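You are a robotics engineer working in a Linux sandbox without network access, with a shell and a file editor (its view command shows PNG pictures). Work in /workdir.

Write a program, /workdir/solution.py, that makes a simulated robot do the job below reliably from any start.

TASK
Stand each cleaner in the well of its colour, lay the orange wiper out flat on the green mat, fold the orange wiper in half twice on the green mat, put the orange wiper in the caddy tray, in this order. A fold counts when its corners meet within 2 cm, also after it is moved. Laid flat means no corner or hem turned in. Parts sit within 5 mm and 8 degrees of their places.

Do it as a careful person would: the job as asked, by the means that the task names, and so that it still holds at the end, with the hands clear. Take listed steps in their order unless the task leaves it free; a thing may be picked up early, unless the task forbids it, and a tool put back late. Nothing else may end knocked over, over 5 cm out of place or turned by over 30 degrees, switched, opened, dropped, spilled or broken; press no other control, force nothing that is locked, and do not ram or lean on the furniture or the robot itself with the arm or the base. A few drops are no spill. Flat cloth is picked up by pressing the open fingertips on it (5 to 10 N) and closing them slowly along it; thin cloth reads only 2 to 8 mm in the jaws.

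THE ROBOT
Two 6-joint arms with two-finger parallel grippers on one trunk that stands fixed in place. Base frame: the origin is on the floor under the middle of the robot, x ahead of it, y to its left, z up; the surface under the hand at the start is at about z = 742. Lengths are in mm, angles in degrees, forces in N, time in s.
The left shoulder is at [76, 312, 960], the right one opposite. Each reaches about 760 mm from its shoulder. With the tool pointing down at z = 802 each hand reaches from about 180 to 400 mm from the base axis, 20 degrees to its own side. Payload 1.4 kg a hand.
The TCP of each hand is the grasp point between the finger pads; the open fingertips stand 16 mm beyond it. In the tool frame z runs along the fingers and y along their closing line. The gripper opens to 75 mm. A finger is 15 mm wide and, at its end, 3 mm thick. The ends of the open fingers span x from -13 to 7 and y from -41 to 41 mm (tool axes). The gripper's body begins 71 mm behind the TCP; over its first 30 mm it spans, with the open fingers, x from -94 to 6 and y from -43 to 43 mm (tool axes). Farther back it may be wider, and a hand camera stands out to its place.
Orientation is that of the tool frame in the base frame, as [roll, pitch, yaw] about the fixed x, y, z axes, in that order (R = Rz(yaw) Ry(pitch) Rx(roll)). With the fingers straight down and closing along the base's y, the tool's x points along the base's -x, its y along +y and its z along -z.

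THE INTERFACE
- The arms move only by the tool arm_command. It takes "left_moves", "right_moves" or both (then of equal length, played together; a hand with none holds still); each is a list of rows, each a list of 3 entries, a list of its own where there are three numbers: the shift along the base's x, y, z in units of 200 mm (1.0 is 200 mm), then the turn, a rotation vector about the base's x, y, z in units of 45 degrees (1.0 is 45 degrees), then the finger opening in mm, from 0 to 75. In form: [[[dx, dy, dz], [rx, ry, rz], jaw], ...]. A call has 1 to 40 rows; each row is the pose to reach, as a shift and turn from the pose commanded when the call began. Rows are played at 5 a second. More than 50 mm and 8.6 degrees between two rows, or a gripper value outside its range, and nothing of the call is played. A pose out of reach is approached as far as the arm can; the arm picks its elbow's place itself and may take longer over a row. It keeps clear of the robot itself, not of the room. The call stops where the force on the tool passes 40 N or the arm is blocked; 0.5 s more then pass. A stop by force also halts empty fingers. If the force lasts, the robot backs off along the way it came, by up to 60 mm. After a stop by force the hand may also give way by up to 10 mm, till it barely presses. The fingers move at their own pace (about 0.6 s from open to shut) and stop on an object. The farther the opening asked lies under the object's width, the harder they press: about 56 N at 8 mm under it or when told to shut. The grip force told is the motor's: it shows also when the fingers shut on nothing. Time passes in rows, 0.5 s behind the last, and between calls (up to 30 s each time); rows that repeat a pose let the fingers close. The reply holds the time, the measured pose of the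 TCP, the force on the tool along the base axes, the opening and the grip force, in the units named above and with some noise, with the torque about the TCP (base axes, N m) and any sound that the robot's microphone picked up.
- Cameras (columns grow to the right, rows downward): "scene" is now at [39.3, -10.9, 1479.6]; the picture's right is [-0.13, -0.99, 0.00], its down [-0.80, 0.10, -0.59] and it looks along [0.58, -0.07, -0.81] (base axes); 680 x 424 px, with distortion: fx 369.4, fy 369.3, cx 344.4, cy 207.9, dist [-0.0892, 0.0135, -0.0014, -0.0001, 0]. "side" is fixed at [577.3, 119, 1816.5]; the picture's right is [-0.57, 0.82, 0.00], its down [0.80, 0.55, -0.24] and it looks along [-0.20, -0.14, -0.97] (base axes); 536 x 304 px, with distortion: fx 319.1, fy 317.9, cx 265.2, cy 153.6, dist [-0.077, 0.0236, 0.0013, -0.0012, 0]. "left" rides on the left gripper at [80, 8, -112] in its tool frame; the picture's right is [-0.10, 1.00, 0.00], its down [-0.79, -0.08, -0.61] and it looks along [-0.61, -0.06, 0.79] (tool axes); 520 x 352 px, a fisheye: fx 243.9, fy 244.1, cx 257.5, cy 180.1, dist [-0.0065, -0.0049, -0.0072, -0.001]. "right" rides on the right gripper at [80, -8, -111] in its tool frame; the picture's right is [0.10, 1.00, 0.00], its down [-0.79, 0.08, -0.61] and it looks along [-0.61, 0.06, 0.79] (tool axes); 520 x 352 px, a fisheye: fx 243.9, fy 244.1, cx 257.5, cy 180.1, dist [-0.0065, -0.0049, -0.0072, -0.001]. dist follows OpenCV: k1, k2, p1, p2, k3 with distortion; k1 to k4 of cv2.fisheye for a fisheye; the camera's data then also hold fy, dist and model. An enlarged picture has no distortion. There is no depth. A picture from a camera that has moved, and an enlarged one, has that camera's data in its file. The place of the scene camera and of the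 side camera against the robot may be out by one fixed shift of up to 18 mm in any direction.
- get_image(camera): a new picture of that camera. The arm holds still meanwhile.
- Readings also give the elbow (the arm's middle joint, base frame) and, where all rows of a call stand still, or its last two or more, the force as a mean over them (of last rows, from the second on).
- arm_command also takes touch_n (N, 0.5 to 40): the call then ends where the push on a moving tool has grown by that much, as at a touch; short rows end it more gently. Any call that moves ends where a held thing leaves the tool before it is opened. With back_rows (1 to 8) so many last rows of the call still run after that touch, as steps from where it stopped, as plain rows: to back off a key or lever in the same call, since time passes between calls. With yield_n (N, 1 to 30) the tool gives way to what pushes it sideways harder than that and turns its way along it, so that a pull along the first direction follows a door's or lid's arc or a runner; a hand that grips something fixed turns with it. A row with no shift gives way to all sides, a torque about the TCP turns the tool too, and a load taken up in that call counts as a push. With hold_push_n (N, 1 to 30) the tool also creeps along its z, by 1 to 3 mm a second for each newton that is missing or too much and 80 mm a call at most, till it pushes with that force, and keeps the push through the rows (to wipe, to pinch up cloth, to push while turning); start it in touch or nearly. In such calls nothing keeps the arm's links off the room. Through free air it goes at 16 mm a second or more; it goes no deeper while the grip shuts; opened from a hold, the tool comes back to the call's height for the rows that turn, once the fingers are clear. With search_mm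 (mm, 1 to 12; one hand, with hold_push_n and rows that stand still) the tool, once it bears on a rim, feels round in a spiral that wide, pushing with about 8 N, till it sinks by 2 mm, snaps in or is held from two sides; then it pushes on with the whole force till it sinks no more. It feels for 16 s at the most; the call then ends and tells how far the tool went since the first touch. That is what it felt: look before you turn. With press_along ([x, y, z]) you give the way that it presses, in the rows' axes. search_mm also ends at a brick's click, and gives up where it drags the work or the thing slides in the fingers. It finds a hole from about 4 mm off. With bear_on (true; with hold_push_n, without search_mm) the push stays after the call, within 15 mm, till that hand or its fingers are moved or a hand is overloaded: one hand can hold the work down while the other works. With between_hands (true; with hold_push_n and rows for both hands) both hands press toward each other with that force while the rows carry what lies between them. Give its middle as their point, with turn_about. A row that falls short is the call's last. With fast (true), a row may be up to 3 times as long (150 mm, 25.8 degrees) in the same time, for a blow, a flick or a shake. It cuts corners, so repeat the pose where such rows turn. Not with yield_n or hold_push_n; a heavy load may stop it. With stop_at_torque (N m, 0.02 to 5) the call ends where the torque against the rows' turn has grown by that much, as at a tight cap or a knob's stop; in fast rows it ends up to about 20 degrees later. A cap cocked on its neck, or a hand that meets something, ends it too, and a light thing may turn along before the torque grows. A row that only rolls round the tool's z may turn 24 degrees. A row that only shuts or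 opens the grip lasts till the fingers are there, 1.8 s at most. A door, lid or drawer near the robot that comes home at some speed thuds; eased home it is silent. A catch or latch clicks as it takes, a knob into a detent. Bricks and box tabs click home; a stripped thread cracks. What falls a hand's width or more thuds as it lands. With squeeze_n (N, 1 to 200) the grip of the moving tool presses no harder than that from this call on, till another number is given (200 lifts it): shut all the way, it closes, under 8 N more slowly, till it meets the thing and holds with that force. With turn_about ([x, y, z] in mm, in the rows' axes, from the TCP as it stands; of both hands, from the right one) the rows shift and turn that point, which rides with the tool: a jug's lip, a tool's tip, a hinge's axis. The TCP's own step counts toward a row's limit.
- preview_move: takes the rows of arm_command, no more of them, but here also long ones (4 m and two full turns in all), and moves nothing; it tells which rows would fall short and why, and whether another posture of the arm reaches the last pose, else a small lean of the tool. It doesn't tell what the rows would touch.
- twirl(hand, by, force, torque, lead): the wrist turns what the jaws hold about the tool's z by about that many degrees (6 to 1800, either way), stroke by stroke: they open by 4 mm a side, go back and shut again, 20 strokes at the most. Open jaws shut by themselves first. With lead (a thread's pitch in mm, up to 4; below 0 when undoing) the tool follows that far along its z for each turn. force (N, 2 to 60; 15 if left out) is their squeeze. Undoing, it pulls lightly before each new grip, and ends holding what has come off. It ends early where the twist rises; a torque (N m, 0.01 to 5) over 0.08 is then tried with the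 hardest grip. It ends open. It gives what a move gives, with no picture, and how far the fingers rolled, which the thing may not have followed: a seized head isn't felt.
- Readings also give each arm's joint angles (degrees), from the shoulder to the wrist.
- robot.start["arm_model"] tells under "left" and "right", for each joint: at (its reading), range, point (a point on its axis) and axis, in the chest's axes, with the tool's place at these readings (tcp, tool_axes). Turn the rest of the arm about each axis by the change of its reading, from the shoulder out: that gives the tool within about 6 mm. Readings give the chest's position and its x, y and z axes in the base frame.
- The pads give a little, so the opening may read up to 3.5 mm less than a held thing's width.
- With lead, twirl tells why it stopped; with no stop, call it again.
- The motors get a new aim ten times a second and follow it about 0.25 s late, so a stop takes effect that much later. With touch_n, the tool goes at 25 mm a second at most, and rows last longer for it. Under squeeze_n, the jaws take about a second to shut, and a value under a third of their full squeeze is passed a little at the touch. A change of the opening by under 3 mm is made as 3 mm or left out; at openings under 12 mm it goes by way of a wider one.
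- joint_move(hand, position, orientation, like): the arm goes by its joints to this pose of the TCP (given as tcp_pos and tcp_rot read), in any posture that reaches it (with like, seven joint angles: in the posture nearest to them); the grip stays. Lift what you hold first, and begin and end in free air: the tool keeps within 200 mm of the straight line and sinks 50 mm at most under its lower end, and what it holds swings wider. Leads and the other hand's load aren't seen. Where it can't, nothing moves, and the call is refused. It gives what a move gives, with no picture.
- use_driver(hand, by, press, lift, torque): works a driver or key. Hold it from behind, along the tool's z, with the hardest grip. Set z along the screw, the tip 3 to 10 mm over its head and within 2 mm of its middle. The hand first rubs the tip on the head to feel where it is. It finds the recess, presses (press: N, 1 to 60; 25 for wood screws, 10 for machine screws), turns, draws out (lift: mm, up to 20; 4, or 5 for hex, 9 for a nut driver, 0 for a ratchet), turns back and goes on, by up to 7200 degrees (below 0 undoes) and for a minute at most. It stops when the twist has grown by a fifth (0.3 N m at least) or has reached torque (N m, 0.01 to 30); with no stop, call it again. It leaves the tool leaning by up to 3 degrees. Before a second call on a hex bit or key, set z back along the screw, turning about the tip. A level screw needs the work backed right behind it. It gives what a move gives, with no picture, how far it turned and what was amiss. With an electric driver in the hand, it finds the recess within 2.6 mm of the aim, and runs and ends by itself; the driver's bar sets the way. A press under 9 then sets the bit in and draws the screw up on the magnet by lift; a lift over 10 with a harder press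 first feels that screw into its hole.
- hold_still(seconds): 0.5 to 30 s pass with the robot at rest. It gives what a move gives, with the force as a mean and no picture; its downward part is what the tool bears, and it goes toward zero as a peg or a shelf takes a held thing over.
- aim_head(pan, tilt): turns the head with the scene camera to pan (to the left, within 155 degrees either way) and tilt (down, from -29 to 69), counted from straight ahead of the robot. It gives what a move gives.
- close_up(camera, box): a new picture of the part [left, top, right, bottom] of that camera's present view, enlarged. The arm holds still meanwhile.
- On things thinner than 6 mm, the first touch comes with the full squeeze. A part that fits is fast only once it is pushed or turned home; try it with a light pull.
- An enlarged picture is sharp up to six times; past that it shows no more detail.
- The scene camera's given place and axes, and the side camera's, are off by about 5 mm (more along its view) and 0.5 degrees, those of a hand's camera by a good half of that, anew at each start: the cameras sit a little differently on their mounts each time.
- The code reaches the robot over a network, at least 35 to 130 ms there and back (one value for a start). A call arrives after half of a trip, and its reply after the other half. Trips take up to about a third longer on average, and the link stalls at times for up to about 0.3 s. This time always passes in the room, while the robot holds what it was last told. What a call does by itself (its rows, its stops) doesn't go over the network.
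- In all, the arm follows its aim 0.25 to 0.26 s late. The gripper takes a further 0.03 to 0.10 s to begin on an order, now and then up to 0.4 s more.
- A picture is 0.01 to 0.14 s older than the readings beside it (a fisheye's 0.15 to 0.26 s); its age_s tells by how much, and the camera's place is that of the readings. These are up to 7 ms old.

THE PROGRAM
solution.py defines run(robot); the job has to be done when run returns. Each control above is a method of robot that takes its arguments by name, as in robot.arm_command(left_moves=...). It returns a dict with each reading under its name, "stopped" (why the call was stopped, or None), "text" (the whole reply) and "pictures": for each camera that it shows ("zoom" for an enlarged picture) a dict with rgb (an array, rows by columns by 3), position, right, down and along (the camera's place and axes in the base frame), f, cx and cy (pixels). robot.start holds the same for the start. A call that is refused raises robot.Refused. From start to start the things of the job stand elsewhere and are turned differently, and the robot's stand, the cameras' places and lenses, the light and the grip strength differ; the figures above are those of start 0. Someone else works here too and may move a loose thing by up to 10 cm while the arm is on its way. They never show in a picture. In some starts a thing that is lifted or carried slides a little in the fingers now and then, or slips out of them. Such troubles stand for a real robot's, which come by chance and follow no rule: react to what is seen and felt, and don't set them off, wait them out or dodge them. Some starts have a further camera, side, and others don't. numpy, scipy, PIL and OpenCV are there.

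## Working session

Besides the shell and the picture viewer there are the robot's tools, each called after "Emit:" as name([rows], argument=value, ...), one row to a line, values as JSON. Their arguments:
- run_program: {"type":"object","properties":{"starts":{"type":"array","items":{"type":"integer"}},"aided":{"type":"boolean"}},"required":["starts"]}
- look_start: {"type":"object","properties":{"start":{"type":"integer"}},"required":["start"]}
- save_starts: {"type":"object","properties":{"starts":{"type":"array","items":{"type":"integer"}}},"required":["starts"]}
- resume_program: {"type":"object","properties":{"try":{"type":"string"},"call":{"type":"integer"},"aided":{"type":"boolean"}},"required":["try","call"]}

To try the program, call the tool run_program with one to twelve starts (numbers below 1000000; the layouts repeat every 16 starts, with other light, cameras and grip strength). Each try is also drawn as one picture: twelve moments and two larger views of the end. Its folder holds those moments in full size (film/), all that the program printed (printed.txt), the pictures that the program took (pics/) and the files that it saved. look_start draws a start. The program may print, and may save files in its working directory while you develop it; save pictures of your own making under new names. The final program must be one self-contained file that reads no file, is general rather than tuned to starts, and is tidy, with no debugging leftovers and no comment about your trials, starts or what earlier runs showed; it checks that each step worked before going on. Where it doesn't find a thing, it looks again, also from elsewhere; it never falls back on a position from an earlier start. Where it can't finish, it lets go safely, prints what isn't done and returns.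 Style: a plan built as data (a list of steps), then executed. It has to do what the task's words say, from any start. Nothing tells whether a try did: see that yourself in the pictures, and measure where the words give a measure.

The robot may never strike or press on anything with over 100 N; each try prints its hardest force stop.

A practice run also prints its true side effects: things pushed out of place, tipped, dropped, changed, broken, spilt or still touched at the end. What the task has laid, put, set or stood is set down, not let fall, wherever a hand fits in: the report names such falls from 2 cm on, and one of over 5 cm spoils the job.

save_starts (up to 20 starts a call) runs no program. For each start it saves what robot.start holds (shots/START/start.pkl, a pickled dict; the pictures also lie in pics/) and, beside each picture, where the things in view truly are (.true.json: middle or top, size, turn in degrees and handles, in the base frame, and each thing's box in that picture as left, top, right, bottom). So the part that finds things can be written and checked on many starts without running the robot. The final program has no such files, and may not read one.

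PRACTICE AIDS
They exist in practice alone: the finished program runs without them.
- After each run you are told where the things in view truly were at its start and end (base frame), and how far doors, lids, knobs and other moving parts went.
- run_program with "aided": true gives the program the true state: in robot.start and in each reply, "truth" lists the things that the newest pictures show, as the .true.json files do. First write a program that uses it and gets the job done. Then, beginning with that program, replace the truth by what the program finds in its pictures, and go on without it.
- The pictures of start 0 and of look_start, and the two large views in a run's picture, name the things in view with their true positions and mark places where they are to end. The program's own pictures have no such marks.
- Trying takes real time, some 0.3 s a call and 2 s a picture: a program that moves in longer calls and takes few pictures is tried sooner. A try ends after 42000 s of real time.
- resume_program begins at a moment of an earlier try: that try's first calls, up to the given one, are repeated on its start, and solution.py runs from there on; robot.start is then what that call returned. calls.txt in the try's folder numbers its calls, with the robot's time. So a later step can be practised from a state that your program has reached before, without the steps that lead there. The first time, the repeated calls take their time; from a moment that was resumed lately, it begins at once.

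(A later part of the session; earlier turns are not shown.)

```bash
cd /workdir && cat src/60_cloth.py
```

```text
# ---------------------------------------------------------------- the wiper

# How to set the open fingertips down to either side of a spot. The hand's azimuth may be off by about play, or by a
# whole period. With sweep 0 the fingers meet at the spot; with 1 or -1 the one to the left or right stays where it
# is, and the other, lowered by a roll of the hand, comes to it.
Hold = namedtuple("Hold", "spot azimuth play opening sweep lean period roll", defaults=(56, 0, 0, 180, 0))
Stance = namedtuple("Stance", "pose opening shift")


class Outline:
    """The wiper's outline on the table, anticlockwise, a point every 2 mm."""

    def __init__(self, points):
        points = ndimage.gaussian_filter1d(points, 1.0, axis=0, mode="wrap")
        if cv2.contourArea(np.float32(points), True) < 0:
            points = points[::-1]
        closed = np.vstack([points, points[:1]])
        walked = np.cumsum(vec(0, length(np.diff(closed, axis=0))))
        steps = np.arange(0, walked[-1], 2.0)
        self.points = np.stack([np.interp(steps, walked, closed[:, k]) for k in (0, 1)], axis=-1)
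        self.share = cv2.contourArea(np.float32(self.points)) / WIPER_SIZE ** 2
        self.middle = self.points.mean(axis=0)
        self.bend = self.turning(15)

    def __getitem__(self, k):
        return self.points[k % len(self.points)]

    def turning(self, span):
        """By how many degrees the outline turns at each of its points."""
        k = np.arange(len(self.points))
        return wrap(heading(self[k + span] - self[k]) - heading(self[k] - self[k - span]))

    def inward(self, k):
        return unit(leftward(unit(self[k + 18] - self[k]) - unit(self[k - 18] - self[k])))

    def depth(self, place):
        """How far inside the outline a place lies."""
        return cv2.pointPolygonTest(np.float32(self.points), place.tolist(), True)

    def corners(self):
        """The places where the outline comes to a point, each with how far it is from a clean right angle."""
        peaks = (self.bend == ndimage.maximum_filter1d(self.bend, 25, mode="wrap")) & (self.bend > 45)
        flaw = 0.6 * abs(self.bend - 90) + 0.7 * np.maximum(65 - self.turning(5), 0)
        return [(k, flaw[k]) for k in np.flatnonzero(peaks)]

    def straight_from(self, k, way):
        """The far end of the nearly straight stretch that runs from point k one way, and its worth."""
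        best = (-np.inf, k)
        for count in range(40, 175):
            end = (k + way * count) % len(self.points)
            chord = self[end] - self[k]
            bulge = abs((self[k + way * np.arange(count)] - self[k]) @ leftward(unit(chord))).max()
            if length(chord) > WIPER_SIZE + 12 or bulge > 36:
                break
            best = max(best, (length(chord) - 4 * bulge + 0.6 * min(self.bend[end], 90), end))
        return best[::-1]

    def quad(self, ahead):
        """Where the lines along its four sides meet, seen toward ahead: near right, far right, far left, near left."""
        yaw = ahead + wrap(cv2.minAreaRect(np.float32(self.points))[2] - ahead, 90)
        normals = toward(yaw + vec(180, 270, 0, 90))
        out = self.points @ normals.T
        nearest, lines = np.argmax(out - out.max(axis=0), axis=1), []
        for side, normal in enumerate(normals):
            points = self.points[nearest == side]
            along = points @ leftward(normal)
            points = points[abs(along - (along.max() + along.min()) / 2) < 0.42 * np.ptp(along) + 1]
            way, point = cv2.fitLine(np.float32(points), cv2.DIST_L1, 0, 0.01, 0.01).reshape(2, 2)
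            normal = leftward(way) if abs(way @ normal) < 0.5 else normal
            lines.append(vec(normal, -normal @ point))
        meets = np.cross(lines, np.roll(lines, -1, axis=0))
        return meets[:, :2] / meets[:, 2:]

    def ends(self, ahead):
        """Its points that stand out farthest toward the corners of its quad."""
        corners = self.quad(ahead)
        outward = unit(corners - np.roll(corners, 1, axis=0)) + unit(corners - np.roll(corners, -1, axis=0))
        return np.argmax(self.points @ outward.T, axis=0)

    def nearest(self, place):
        return self.points[np.argmin(length(self.points - place[..., None, :]), axis=-1)]


class Wiper:
    """Seeing, pinching and carrying the orange wiper."""

    def __init__(self, bench):
        self.bench, self.rig = bench, bench.rig

    def outline(self):
        area = at_height(self.bench.on_mat(vec(-215, -215, 260, 260), vec(-380, 260, -380, 260)), MAT_Z)
        picture = self.rig.look_at("scene", area)
        points = picture.places(outline(largest(mask_of(picture, "orange"))), MAT_Z + 3)
        if len(points) < 40:
            raise Trouble("the wiper is not to be seen")
        SEEN(self, picture, Outline(points))  #dev
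        return Outline(points)

    def stance(self, hand, hold, walls=()):
        """The way, nearest to the one wished for, to set both fingertips on the table; or None."""
        turns, tips = (grid.ravel() for grid in np.meshgrid(np.arange(-180, 180, 5.0), np.arange(-35, 36, 5.0)))
        off = wrap(turns, hold.period)
        staying = hold.sweep * toward(hold.azimuth + off + 90)
        rots = turn(at_height(-hold.roll * leftward(staying), 0)) @ tool(hold.azimuth + turns, hold.lean + tips)
        shifts = at_height(hold.opening / 2 * staying, 0)
        poses = tip_pose(at_height(hold.spot, MAT_Z + 2), rots)
        room = np.min([self.rig.arms[hand].room(shifted(poses, shift)) for shift in (0, shifts + 26 * UP, 26 * UP)], axis=0)
        cost = (abs(off) * 10 / hold.play + 1.5 * np.maximum(abs(off) - hold.play, 0) + (0.5 + hold.lean / 12) * abs(tips)
                + 0.1 * abs(wrap(hold.azimuth + turns) + 45 * SIDE[hand]) + 3 * np.maximum(min(14, 2 + hold.play) - room, 0))
        body = np.vstack([gripper_points(hold.opening) + [0, side * hold.opening / 4, 0] for side in {hold.sweep, -hold.sweep}])
        halfway = self.bench.cheapest(hand, shifted(poses, shifts / 2), np.where(room > 4, cost, np.inf), body, walls)
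        if halfway is None:
            return None
        shift = at_height(tip_of(halfway)[:2] - hold.spot, 0)
        return Stance(shifted(halfway, -shift), hold.opening, 2 * shift)

    def stances(self, holds):
        walls, found, limbs = walls_between({hand: hold.spot for hand, hold in holds.items()}), {}, []
        for hand in sorted(holds, key=lambda hand: -holds[hand].spot[0]):
            found[hand] = self.stance(hand, holds[hand], walls[hand] + limbs)
            if not found[hand]:
                raise Trouble("the wiper lies where the hands have no room")
            pose, _, shift = found[hand]
            limbs = [Link(start - lift, end - lift, radius) for lift in (0 * UP, shift + 30 * UP)
                     for start, end, radius in self.rig.arms[hand].limbs(shifted(pose, lift))]
        return found

    def hover(self, stances, height=13):
        """Bring the fingertips to rest just above their spots."""
        self.bench.travel({hand: shifted(stance.pose, (height + 13) * UP) for hand, stance in stances.items()},
                          {hand: stance.opening for hand, stance in stances.items()})
        self.rig.settle({hand: shifted(stance.pose, height * UP) for hand, stance in stances.items()})

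    def bear(self, tracks, force, jaws=None):
        """Play rows while the hands press on the table; tell whether a fold that gave way ended them early."""
        stopped = self.rig.play(tracks, jaws, hold_push_n=force, press_along=[0, 0, -1])
        if stopped and "left the tool" not in stopped:
            raise Trouble(f"a hand has met something: {stopped}")
        return bool(stopped)

    def press(self, hands, force, rows=8):
        self.bear({hand: [self.rig.reading(hand)] * rows for hand in hands}, force)

    def rub(self, shifts, force=2, opening=None):
        """Move the hands along the table while they press on it."""
        shares = np.linspace(0, 1, 3 + int(max(map(length, shifts.values())) / 7))[1:]
        self.bear({hand: [shifted(self.rig.reading(hand), vec(share * shift, 0)) for share in shares]
                   for hand, shift in shifts.items()}, force, opening and dict.fromkeys(shifts, shares * opening))

    def slide(self, goals, force=2):
        """Rub the fingertips to their goals; the soft arms stay behind at first."""
        for _ in range(3):
            misses = {hand: goal - self.rig.tip(hand)[:2] for hand, goal in goals.items()}
            if max(map(length, misses.values())) > 3:
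                self.rub({hand: miss + 2 * unit(miss) for hand, miss in misses.items()}, force)

    def raise_hands(self, hands, height=30):
        self.rig.try_move({hand: shifted(self.rig.pose(hand), height * UP) for hand in hands}, step=15)

    def pinch(self, stances, height=13):
        self.hover(stances, height)
        return self.nip(stances)

    def nip(self, stances):
        """Press the open fingertips on the cloth, shut them and lift a little; tell whether all have cloth."""
        rig = self.rig
        self.press(stances, 8, 7)
        for hand in stances: HAND(hand, f'down {tip_of(stances[hand].pose)}')  #dev
        for hand in stances:
            rig.arms[hand].lower(0.4 * np.clip(rig.tip(hand)[2] - MAT_Z - 3, -6, 6))
        for _ in range(4):
            jaws = {hand: vec(np.linspace(max(rig.width(hand), 7), 7, 7), 0, 0, 0) for hand in stances}
            tracks = {hand: [shifted(rig.reading(hand), stance.shift * (jaws[hand][0] - jaw) / stance.opening)
                             for jaw in jaws[hand]] for hand, stance in stances.items()}
            if not self.bear(tracks, 8, jaws):
                break
        for hand in stances: HAND(hand, 'shut')  #dev
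        self.raise_hands(stances)
        LOG('NIP', [rig.width(hand) for hand in stances])  #dev
        return self.holds(stances)

    def holds(self, hands=HANDS):
        return all(self.rig.jaw[hand] == 0 and self.rig.width(hand) > 0.5 for hand in hands)

    def lead(self, legs, step=30, stiffness=(0, 0, 0)):
        """Lead the hands along; each leg tells for each of them where its fingertips are to be and its wished turn."""
        rig = self.rig
        routes = {hand: [rig.pose(hand)] for hand in legs[0]}
        for start, end in zip([{hand: Pose(rig.tip(hand), rig.pose(hand).rot) for hand in routes}] + legs, legs):
            count = 1 + int(max(max(length(end[hand].pos - start[hand].pos) / 70,
                                    length(turn_between(start[hand].rot, end[hand].rot)) / 20) for hand in routes))
            for share in np.arange(1, count + 1) / count:
                wishes = {hand: between(start[hand], end[hand], share) for hand in routes}
                walls, limbs = walls_between({hand: wish.pos for hand, wish in wishes.items()}), []
                for hand in sorted(routes, key=lambda hand: -wishes[hand].pos[0]):
                    routes[hand].append(self.bench.aloft(
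                        hand, *wishes[hand], walls=walls[hand] + limbs, opening=rig.jaw[hand] + 4,
                        after=routes[hand][-1], stiffness=stiffness))
                    limbs = rig.arms[hand].limbs(routes[hand][-1])
        rig.move({hand: route[1:] for hand, route in routes.items()}, step)

    def let_go(self, hands=HANDS):
        """Bring what the hands hold down to the mat, open them and draw them aside."""
        rig, bench = self.rig, self.bench
        laden = [hand for hand in hands if self.holds([hand])]
        if laden:
            middle = np.mean([rig.tip(hand) for hand in laden], axis=0)
            shift = (np.clip(middle[:2], bench.mat - 70, bench.mat + 70) - middle[:2]) * (middle[2] > MAT_Z + 60)
            with contextlib.suppress(Trouble):
                self.lead([{hand: Pose(at_height(rig.tip(hand)[:2] + shift, z), rig.pose(hand).rot) for hand in laden}
                           for z in (middle[2], MAT_Z + 20)])
        rig.stand({hand: [max(rig.jaw[hand], opening) for opening in (20, 40)] for hand in hands})
        bench.park(*sorted(hands, key=lambda hand: rig.tip(hand)[0]))
```

```bash
cd /workdir && cat src/70_spread.py
```

```text
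class Spreader(Wiper):
    """Opening the crumpled wiper and laying it out flat."""

    HEM = (0, 2.5, 1.5)  # a held hem bends over the fingertips, but buckles if the hand leans or swivels

    def __init__(self, bench):
        super().__init__(bench)
        self.last_held, self.shares, self.mishaps, self.top_only, self.stroked = [], [0.0], 0, False, True

    def target(self):
        """The place on the mat for the flat wiper, where both hands can work on it."""
        y = self.bench.mat[1]
        return vec(np.interp(y, (-245, -150), (384, 392)), np.clip(-110, y - 25, y + 33))

    def drag(self, shape):
        """Lift the wiper by one end and draw it across the mat, so that a corner trails behind."""
        rig, (_, y) = self.rig, self.bench.mat
        free = (np.min([length(shape.points - place) for place in self.last_held], axis=0) if self.last_held
                else length(shape.points - shape.middle) - 0.5 * np.maximum(shape.points[:, 0] - shape.middle[0], 0))
        k = np.argmax(free + 0.3 * np.clip(shape.bend, 0, 90) - 2 * np.maximum(215 - shape.points[:, 0], 0)
                      - 2 * np.maximum(shape.points[:, 1] - y - 170, 0))
        hold = Hold(shape[k] + (45 if shape.turning(5)[k] > 50 else 22) * shape.inward(k), heading(shape.inward(k)) - 90, 60)
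        if not self.pinch(self.stances({"right": hold})):
            self.last_held = [hold.spot]
            raise Trouble("the fingers have missed the wiper")
        way = 1 if len(self.last_held) == 1 and self.last_held[0][1] < y - 200 else -1
        lane = y - 75 + (np.clip(-130 - y, 0, 80) if way < 0 else 0)
        path = [at_height(rig.tip("right"), 950)] + [vec(345, lane + way * along, MAT_Z + height) for along, height in
                                                     ((-245, 420), (-135, 365), (232, 40), (245, 18))]
        legs = [{"right": Pose(tip, tool(azimuth_of(rig.pose("right")), 0))} for tip in path]
        self.lead(legs[:2], 36)
        self.lead(legs[2:], 36)
        self.last_held = [rig.tip("right")[:2]]
        self.let_go(["right"])

    def hold_at(self, shape, k, end, way):
        """How to take, at point k, the stretch of the outline that runs from there one way to another point."""
        square, play, bend = heading(shape[end] - shape[k]) + 90 * way, 10 if shape.share > 0.62 else 25, shape.bend[k]
        k += way * (16 if bend > 40 else 12 if bend < -10 else 0)
        inward = square + np.clip(wrap(heading(shape[k + 16 * way] - shape[k]) + 90 * way - square), -play, play)
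        if self.top_only and bend < 115:
            return Hold(shape[k] + 34 * toward(inward), inward - 90, 25, 52, sweep=1)
        spot = shape[k] + 14 * toward(inward)
        return Hold(spot + [np.clip(240 - spot[0], 0, 16), 0], inward - 90, play, 52, sweep=1, roll=3)

    def hems(self, shape):
        """Stretches of the outline that may be one hem, as worth, first point, last point and way; the best first."""
        def freedom(k):
            return min([240] + [length(shape[k] - place) for place in self.last_held])

        found = []
        for (k, flaw), way in itertools.product(shape.corners(), (1, -1)):
            end, worth = shape.straight_from(k, way)
            skew = abs(wrap(heading(shape[end] - shape[k]) - 90, 180))
            found.append((0.3 * worth + 0.22 * freedom(k) + 0.12 * freedom(end) - flaw - 0.15 * skew, k, end, way))
        if shape.share > 0.62:
            ends = shape.ends(0)
            sides = shape[np.roll(ends, -1)] - shape[ends]
            for k, end, side, opposite in zip(ends, np.roll(ends, -1), sides, np.roll(sides, 2, axis=0)):
                found.append((length(side - opposite) / 2 - 0.2 * abs(wrap(heading(side) + 90))
                              + 0.5 * min(max(freedom(k), freedom(end)), 180), k, end, 1))
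        return sorted(found, reverse=True)

    def pair(self, shape):
        """Stances at both ends of a hem that the hands can get at squarely, or None."""
        best = 45, None
        for worth, k, end, way in self.hems(shape):
            holds = dict(zip(HANDS, sorted([self.hold_at(shape, k, end, way), self.hold_at(shape, end, k, -way)],
                                           key=lambda hold: -hold.spot @ toward(115))))
            left, span = holds["left"], holds["right"].spot - holds["left"].spot
            way = 1 if toward(left.azimuth) @ span > 0 else -1
            holds["left"] = left._replace(azimuth=left.azimuth + 90 - 90 * way, sweep=way, period=360)
            if worth > best[0] and length(span) > 95:
                with contextlib.suppress(Trouble):
                    stances = self.stances(holds)
                    worth -= sum(0.6 * max(abs(wrap(azimuth_of(stances[hand].pose) - hold.azimuth, hold.period)) - hold.play, 0)
                                 for hand, hold in holds.items())
                    if worth > best[0]:
                        best = worth, stances
        if best[1]: LOG('PAIR', best[0]); MARK([tip_of(s.pose)[:2] for s in best[1].values()])  #dev
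        return best[1]

    def stretch(self):
        """Draw the hands apart till the cloth between them is taut; tell how far apart they are then."""
        rig = self.rig
        for rows in (8, 20, 20):
            before = rig.tip("right")
            rig.stand({"right": [0] * rows}, hold_push_n=3, press_along=unit(at_height(before - rig.tip("left"), 0)).tolist())
            gap = length(rig.tip("right") - rig.tip("left"))
            LOG('stretch', length(rig.tip("right") - before), 'gap', gap)  #dev
            if not self.holds():
                raise Trouble("the wiper has slipped out of the fingers")
            if length(rig.tip("right") - before) < 2.2 * rows or gap > 380:
                break
        return gap

    def lay(self, stances):
        """Take the wiper up with both hands, let it hang open and draw it onto the mat, away from the robot."""
        rig, target = self.rig, self.target()
        if not self.pinch(stances):
            raise Trouble("the fingers have missed the wiper")
        span = rig.tip("left") - rig.tip("right")
        azimuths = {hand: azimuth_of(rig.pose(hand)) + wrap(90 - heading(span)) for hand in HANDS}
        leans = {hand: lean_of(rig.pose(hand)) for hand in HANDS}
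        square = {"left": -88, "right": 88 if azimuths["right"] > -10 else -88}

        def leg(x, height, tilt=0, over=0.7):
            """A hand that gripped askew has to be askew the other way when the wiper has turned over."""
            y = target[1] + max(100 - gap / 2, 0)
            skews = {hand: over * np.clip(wrap(azimuths[hand] - 90, 180), -30, 30) for hand in HANDS}
            return {hand: Pose(vec(x, y + SIDE[hand] * gap / 2, MAT_Z + height),
                               turn([0, tilt, 0]) @ tool(square[hand] - skews[hand], leans[hand]))
                    for hand in HANDS}

        def drop():
            return np.hypot(258, max(240 - gap, 0))

        gap = length(span) - 3
        self.lead([{hand: Pose(at_height(rig.tip(hand), MAT_Z + 120), rig.pose(hand).rot) for hand in HANDS},
                   leg(330, drop() + 40, over=0)], 36, self.HEM)
        if gap < WIPER_SIZE - 80:
            gap = self.stretch() - 5
        JAWS(self, 'hang')  #dev
        end = target[0] + (108 if gap < 280 else 60)
        self.lead([leg(205, drop() + 15, over=0)], 25, self.HEM)
        rig.wait(0.8)
        CURTAIN(self, 'near')  #dev
        self.lead([leg(250, drop() - 15, over=0), leg(end - 14, 45, 10), leg(end, 14, 5)], 26, self.HEM)
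        CURTAIN(self, 'low')  #dev
        self.last_held = [rig.tip(hand)[:2] for hand in HANDS]
        rig.stand(dict.fromkeys(HANDS, [12, 24]))
        JAWS(self, 'open')  #dev
        self.lead([leg(end + 46, 7, -8), leg(end + 46, 50, -8)], 10)
        JAWS(self, 'ploughed')  #dev
        self.bench.park(*HANDS)
        self.stroked = False

    def strokes(self, shape):
        """A hand and its stance for each blunt corner of a nearly flat wiper."""
        corners, found = shape.quad(0), []
        for corner, least, hands in zip(corners, (11, 4, 4, 11), (HANDS[::-1], HANDS[::-1], HANDS, HANDS)):
            cut, inward = length(shape.nearest(corner) - corner), unit(corners.mean(axis=0) - corner)
            hold = Hold(corner + 31 * inward, heading(inward) - 90, 12, 74, sweep=1, roll=-1.5)
            if least < cut < 40:
                found += [(hand, stance) for hand in hands if (stance := self.stance(hand, hold))][:1]
        return found

    def stroke(self, hand, stance):
        """Hold the wiper down with one finger, and smooth a corner outward with the other."""
        self.hover({hand: Stance(shifted(stance.pose, 0.86 * stance.shift), 10, 0)}, 16)
        self.press([hand], 5)
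        HAND(hand, f'stroke {tip_of(stance.pose) + .86 * stance.shift}')  #dev
        shares = np.minimum(np.arange(1, 11) / 8, 1)
        self.bear({hand: [shifted(self.rig.reading(hand), -0.86 * share * stance.shift) for share in shares]}, 5,
                  {hand: 10 + shares * (stance.opening - 10)})
        PEEK(self, 'stroke', hand)  #dev
        self.raise_hands([hand], 45)
        self.bench.park(hand)

    def is_flat(self):
        """Each pinch leaves a crease, so the corners may be a little blunter after each try at a nearly flat wiper."""
        shape = self.outline()
        corners = shape.quad(0)
        hems = np.roll(corners, -1, axis=0) - corners
        flaw = max(300 * (0.99 - shape.share), *length(shape.nearest(corners) - corners) + [0, 2, 2, 0])
        LOG('sides', length(hems), 'cuts', length(shape.nearest(corners) - corners), 'flaw', flaw)  #dev
        return (flaw < min(9.5 + sum(share > 0.9 for share in self.shares), 24) and abs(heading(hems[0] - hems[2])) < 15
                and abs(shape.points - self.bench.mat).max() < MAT_SIZE / 2 + 25 and (self.stroked or not self.strokes(shape)))

    def spread(self):
        """Make one move that brings the wiper nearer to lying flat."""
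        shape = self.outline()
        strokes = self.strokes(shape) if shape.share > 0.8 and not self.stroked else []
        self.stroked = True
        if strokes:
            TAG('stroke')  #dev
            for hand, stance in strokes:
                self.stroke(hand, stance)
            return
        # A finger that comes from outside takes all layers. Where that got no farther, both come down on the top one.
        self.top_only = not self.top_only and len(self.last_held) == 2 and shape.share < min(self.shares[-1] + 0.05, 0.82)
        LOG('top only', self.top_only)  #dev
        stances = self.last_held and self.mishaps < 2 and self.pair(shape)
        TAG('lay' if stances else 'drag')  #dev
        self.mishaps += 1
        if stances:
            self.lay(stances)
        else:
            self.drag(shape)
        self.shares.append(shape.share)
        self.mishaps = 0
```

```bash
cd /workdir && cat src/80_fold.py
```

```text
class Folder(Spreader):
    """Folding the flat wiper and putting it in the tray."""

    def overhang(self, camera, place, inward, reach):
        """How much farther the wiper's edge runs to the left of a place than to its right, seen inward.

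        A corner that stands up seems to lie far out, so nothing counts beyond reach."""
        picture = self.rig.look(camera)
        cloth = ndimage.binary_opening(mask_of(picture, "orange"), iterations=3)
        points = picture.places(np.argwhere(cloth)[:, ::-1], MAT_Z + 3) - place[:2]
        aside = points[(abs(points @ inward) < 45) & (length(points) < 172)] @ leftward(inward)
        if len(aside) < 200:
            raise Trouble(f"the {camera} hand's camera does not show the wiper")
        LOG('overhang', camera, np.sort(aside)[[4, -5]], np.sort(aside)[[4, -5]].sum(), 'true', CORNERS(self, place, inward)); SHOT(picture, 'over', extra=dict(place=place, inward=inward))  #dev
        return np.clip(np.sort(aside)[[4, -5]], -reach, reach).sum()

    def take_middles(self, holds, reach):
        """Pinch edges of the wiper in their middles; a pinch that proves lopsided is smoothed out and made again."""
        for tolerance in (15, 18, 22, 26):
            stances = self.stances({hand: hold for hand, (hold, _) in holds.items()})
            taken = self.pinch(stances)
            misses = {hand: self.overhang(hand, self.rig.tip(hand), inward, reach) for hand, (_, inward) in holds.items()}
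            if taken and max(map(abs, misses.values())) < tolerance:
                return
            laden = [hand for hand in holds if self.holds([hand])]
            if laden:
                self.rig.move({hand: shifted(stances[hand].pose, 8 * UP) for hand in laden}, 12)
                self.bear({hand: [self.rig.reading(hand)] * 10 for hand in laden}, 4,
                          dict.fromkeys(laden, vec(0, 0, 0, 0, np.linspace(8, 58, 6))))
                self.raise_hands(laden)
            if max(map(abs, misses.values())) > 60:
                break
            for hand, (hold, inward) in holds.items():
                shift = 10 * np.fix(misses[hand] / tolerance).clip(-1, 1) * leftward(inward) if hand in laden else 4 * inward
                holds[hand] = hold._replace(spot=hold.spot + shift), inward
        raise Trouble("the fingers have missed the middle of the wiper")

    def fold_once(self):
        """Lift the wiper along its middle, so that its halves hang side by side, and draw it down onto the mat."""
        rig, corners, y = self.rig, self.outline().quad(0), self.bench.mat[1]
        # It is mostly the far hem that is curled and so looks short.
        right, left = (near + (0.15 * length(far - near) + 0.35 * WIPER_SIZE) * unit(far - near)
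                       for near, far in (corners[:2], corners[:1:-1]))
        along = unit(left - right)
        FLAPS(self, right, along)  #dev
        self.take_middles({hand: (Hold(edge + 9 * inward, heading(inward), 3, opening=52, period=360), inward)
                           for hand, edge, inward in (("left", left, -along), ("right", right, along))}, 136)
        gap, run = length(rig.tip("left") - rig.tip("right")), np.clip(self.bench.tray[0][0] - 245, 52, 70)
        leans = {hand: lean_of(rig.pose(hand)) for hand in HANDS}

        def leg(ahead, height, tilt=0):
            return {hand: Pose(vec(333 + ahead, np.clip(-190, y - 15, y + 12) + SIDE[hand] * gap / 2, MAT_Z + height),
                               turn([0, tilt, 0]) @ tool(-90 * SIDE[hand], leans[hand])) for hand in HANDS}

        self.lead([{hand: Pose(at_height(rig.tip(hand), MAT_Z + 160), rig.pose(hand).rot) for hand in HANDS},
                   leg(-125, 160), leg(-125, 138)], 22, self.HEM)
        rig.wait(0.6)
        JAWS(self, 'hang')  #dev
        if not self.holds():
            raise Trouble("the wiper has slipped out of the fingers")
        self.lead([leg(-92, 115), leg(-43, 79, 8), leg(21, 27, 25), leg(run, 17, 25)], 22, self.HEM)
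        JAWS(self, 'laid')  #dev
        self.last_held = [rig.tip(hand)[:2] for hand in HANDS]
        rig.stand(dict.fromkeys(HANDS, [15, 30]))
        self.lead([leg(run + 22, 26, 25), leg(run + 30, 70, 20)], 20)
        self.bench.park(*HANDS)

    def lip(self):
        """The end of the right hand's lower finger."""
        pose = self.rig.pose("right")
        return pose.pos + pose.rot @ vec(-3, -self.rig.width("right") / 2, 16)

    @staticmethod
    def scoop(place, height, way, roll=53, opening=28):
        """The pose that puts the lip over a place, with the hand rolled so that its fingers point one way."""
        rot = turn(vec(-roll * leftward(way), 0)) @ tool(heading(way) - 90, 0)
        return Pose(at_height(place, MAT_Z + height) - rot @ vec(-3, -opening / 2, 16), rot)

    def slide_lip(self, inward, start, *goals):
        """Set the lip on the mat and rub it along; the soft arm stays behind at first."""
        self.rig.settle({"right": self.scoop(start, 12, inward)})
        self.press(["right"], 3)
        for goal, _ in itertools.product(goals, range(2)):
            miss = goal - self.lip()[:2]
            if length(miss) > 2:
                self.rub({"right": miss + unit(miss)}, 3)
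                LOG('lip', self.lip(), goal, self.rig.state['right_ft_force'])  #dev

    def tunnel(self, inward, floor):
        """Where the lowest edge of the wiper is raised enough for the lip, which hovers before it; or None."""
        lip, aside = self.lip(), -leftward(inward)
        grid = at_height(lip[:2] + np.arange(-6, 60, 0.5)[:, None] * inward + np.arange(-22, 64)[:, None, None] * aside, floor)
        picture = self.rig.look_at("right", grid[::17, ::26])
        cloth = sample(np.float32(largest(mask_of(picture, "orange"))), picture.pixels(grid)) > 0.5
        rays = grid[np.arange(len(grid)), cloth.argmax(axis=1)][cloth.any(axis=1)] - picture.pos
        if len(rays) < 30:
            raise Trouble("the right hand's camera does not show the wiper")
        edge = picture.pos + rays * (np.percentile(rays[:, :2] @ inward, 15) / (rays[:, :2] @ inward))[:, None]
        rise = ndimage.uniform_filter1d(edge[:, 2] - floor, 11, mode="constant")
        k = np.argmax(np.minimum(rise, 9) - 0.08 * np.arange(len(rise)))
        SHOT(picture, 'tunnel', lines=[edge], marks=[edge[k], lip], extra=dict(edge=edge, floor=floor)); LOG('tunnel', edge[k] - at_height(lip, floor), rise[k], rise.max()); DIST('tunnel', self.bench)  #dev
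        return edge[k, :2] if rise[k] > 4.5 else None

    def take_end(self, nose, inward):
        """Push the end of the crease back till both layers ruck up, slide the lip under them and shut; tell where."""
        rig, aside = self.rig, -leftward(inward)
        self.bench.travel({"right": self.scoop(nose - 10 * inward, 28, inward)}, {"right": 28})
        for start, push in ((1, 28), (-14, 42), (-24, 52)):
            self.slide_lip(inward, *(nose + far * aside + depth * inward for far, depth in
                                     ((start, -10), (start, 16), (-push, 17), (-push, -8))))
            floor = self.lip()[2] - 2.4
            rig.settle({"right": self.scoop(nose - 84 * aside - 12 * inward, 14, inward)}, 3)
            edge = self.tunnel(inward, floor)
            if edge is not None:
                break
        else:
            raise Trouble("the end of the wiper does not rise from the mat")
        self.slide_lip(inward, edge - 9 * inward, edge + 7 * inward)
        PEEK(self, 'in', 'right')  #dev
        # The cloth clings to the pad, so the lip lifts it and then slips in deeper along its own slope.
        rows = [(8, 7, 28), (8, 13, 28), (8, 13, 28), (13, 9, 28), (18, 5, 28), (18, 5, 28),
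                (18, 7, 21), (18, 10, 14), (18, 10, 7), (18, 10, 0), (18, 10, 0)]
        track = [self.scoop(edge + depth * inward, floor - MAT_Z + height, inward, opening=jaw) for depth, height, jaw in rows]
        rig.play({"right": list(map(rig.arms["right"].told, track))}, {"right": [jaw for _, _, jaw in rows]})
        PEEK(self, 'shut', 'right')  #dev
        return edge

    def covers(self, place):
        """Whether the wiper is seen at a place of the mat."""
        ring = at_height(place + 5 * toward(np.arange(0, 360, 30)), MAT_Z + 2)
        picture = self.rig.look_at("scene", ring)
        return coloured(sample(picture.rgb, picture.pixels(ring)), "orange").mean() > 0.5

    def fold_again(self):
        """Take the right end by its faces, and turn it over onto the left one."""
        rig, (corner, nose, far, goal) = self.rig, self.outline().quad(0)
        aside, along = unit(nose - corner), leftward(unit(far - goal))
        start = self.take_end(nose, leftward(aside))
        end = goal - (start - corner) @ aside * leftward(along) - 17 * along
        LOG('grip', (start - corner) @ aside, (start - corner) @ leftward(aside), 'goal', goal, 'corner', corner)  #dev

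        def carry(share, height, roll, near=0, step=16):
            pose = self.scoop(start + share * (end - start) + near * leftward(along), height, along, roll, 0)
            self.lead([{"right": Pose(tip_of(pose), pose.rot)}], step, self.HEM)

        carry(0.21, 75, 35)
        VIEW(self, 'lifted')  #dev
        if self.covers(corner + 12 * (aside + along)):
            carry(0.07, 12, 50)
            rig.stand({"right": [14, 28]})
            carry(-0.06, 22, 50)
            raise Trouble("the fingers have not lifted both layers")
        carry(0.52, 110, 5, 8)
        carry(0.82, 75, -15, 14)
        if not self.holds(["right"]):
            raise Trouble("the wiper has slipped out of the fingers")
        carry(0.96, 28, -25, 16)
        VIEW(self, 'held', end); HAND('right')  #dev
        carry(1, 24, -25, 0, 8)
        VIEW(self, 'held', end); HAND('right')  #dev
        rig.stand({"right": [16]})
        carry(1.1, 22, -15, 0, 10)
        self.raise_hands(["right"], 45)
        self.last_held = [end]
        self.bench.park("right")

    def is_half(self):
        shape = self.outline()
        corners = shape.quad(0)
        sides, cuts = length(np.roll(corners, -1, axis=0) - corners), length(shape.nearest(corners) - corners)
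        LOG('half?', sides, cuts)  #dev
        return 0.45 < shape.share < 0.52 and abs(sides - [145, 294, 145, 297]).max() < 14 and cuts.max() < 18

    def is_quarter(self):
        shape = self.outline()
        corners = shape.quad(0)
        sides, cuts = length(np.roll(corners, -1, axis=0) - corners), length(shape.nearest(corners) - corners)
        LOG('quarter?', sides, cuts)  #dev
        return 0.22 < shape.share < 0.27 and abs(sides - 149).max() < 10 and cuts[3] < 11

    def is_stowed(self):
        (tray, yaw), rig = self.bench.tray, self.rig
        picture = rig.look_at("scene", at_height(tray + 190 * toward(yaw + vec(45, 135, 225, 315)), FLOOR_Z))
        points = picture.places(outline(largest(mask_of(picture, "orange"))), FLOOR_Z + 6)
        SHOT(picture, 'tray', extra=dict(mat=self.bench.mat, border=points, tray=self.bench.tray)); DIST('== tray 0.0', self.bench)  #dev
        return len(points) > 40 and abs((points - tray) @ toward(yaw + vec(0, 90)).T).max() < 106

    def gather(self, edge, inward):
        """Pin the wiper just behind its crease with one finger of the right hand, and sweep the crease up with the other."""
        rig, depth, opening = self.rig, CFG['depth'], CFG['opening']
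        hold = Hold(edge + (depth - opening / 2) * inward, heading(inward) - 90, 3, opening, 1, 4, 360, CFG['roll'])
        self.hover(self.stances({"right": hold}), 18)
        self.press(["right"], 4, 12)
        PEEK(self, 'down', 'right')  #dev
        for jaw in np.linspace(opening, 10, 5)[1:]:
            lag = depth - (rig.tip("right")[:2] - edge) @ inward - rig.width("right") / 2
            shift = (rig.width("right") - jaw) / 2 + np.clip(lag, -5, 5) + 5 * (jaw > opening - 10)
            LOG('lag', lag)  #dev
            self.bear({"right": [shifted(rig.reading("right"), vec(share * shift * inward, 0)) for share in (0.7, 1, 1)]},
                      4, {"right": [jaw + 3.1, jaw, jaw]})
        PEEK(self, 'swept', 'right')  #dev
        self.bear({"right": [rig.reading("right")] * 3}, 4, {"right": [0, 0, 0]})
        self.raise_hands(["right"], 12)

    def stow(self):
        """Take the folded wiper by its last crease, swing it round and draw it over the rim into the tray."""
        rig, shape = self.rig, self.outline()
        corners = shape.quad(0)
        way = leftward(unit(corners[0] - corners[1]))
        self.gather(shape.nearest(corners[:2].mean(axis=0)), -way)
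        PEEK(self, 'taken', 'right')  #dev
        if not self.holds(["right"]):
            raise Trouble("the fingers have missed the crease")
        (tray, yaw), rot = self.bench.tray, rig.pose("right").rot
        across, grip = toward(yaw + 90), rig.tip("right")[:2]
        pivot = grip + max(grip[1] - self.bench.mat[1] - 58, -100) * way + 12 * leftward(way)
        legs = [(pivot + 113 * toward(heading(way) + swivel - 6), 16, min(swivel, 165)) for swivel in range(0, 193, 24)]
        legs += [(tray + left * across + near * leftward(across), height, 165)
                 for left, near, height in ((-135, 8, 40), (-35, 12, 48), (30, 4, 28), (66, 0, 14))]
        for place, height, swivel in legs:
            self.lead([{"right": Pose(at_height(place, MAT_Z + height), turn(swivel * UP) @ rot)}], 16)
            if swivel == 120 or height > 16: VIEW(self, 'tow', pivot + [0, 70 + 3 * height]); JAWS(self, 'tow'); HAND('right')  #dev
        rig.stand({"right": [14, 26]})
        self.raise_hands(["right"], 50)
        self.bench.park("right")
```

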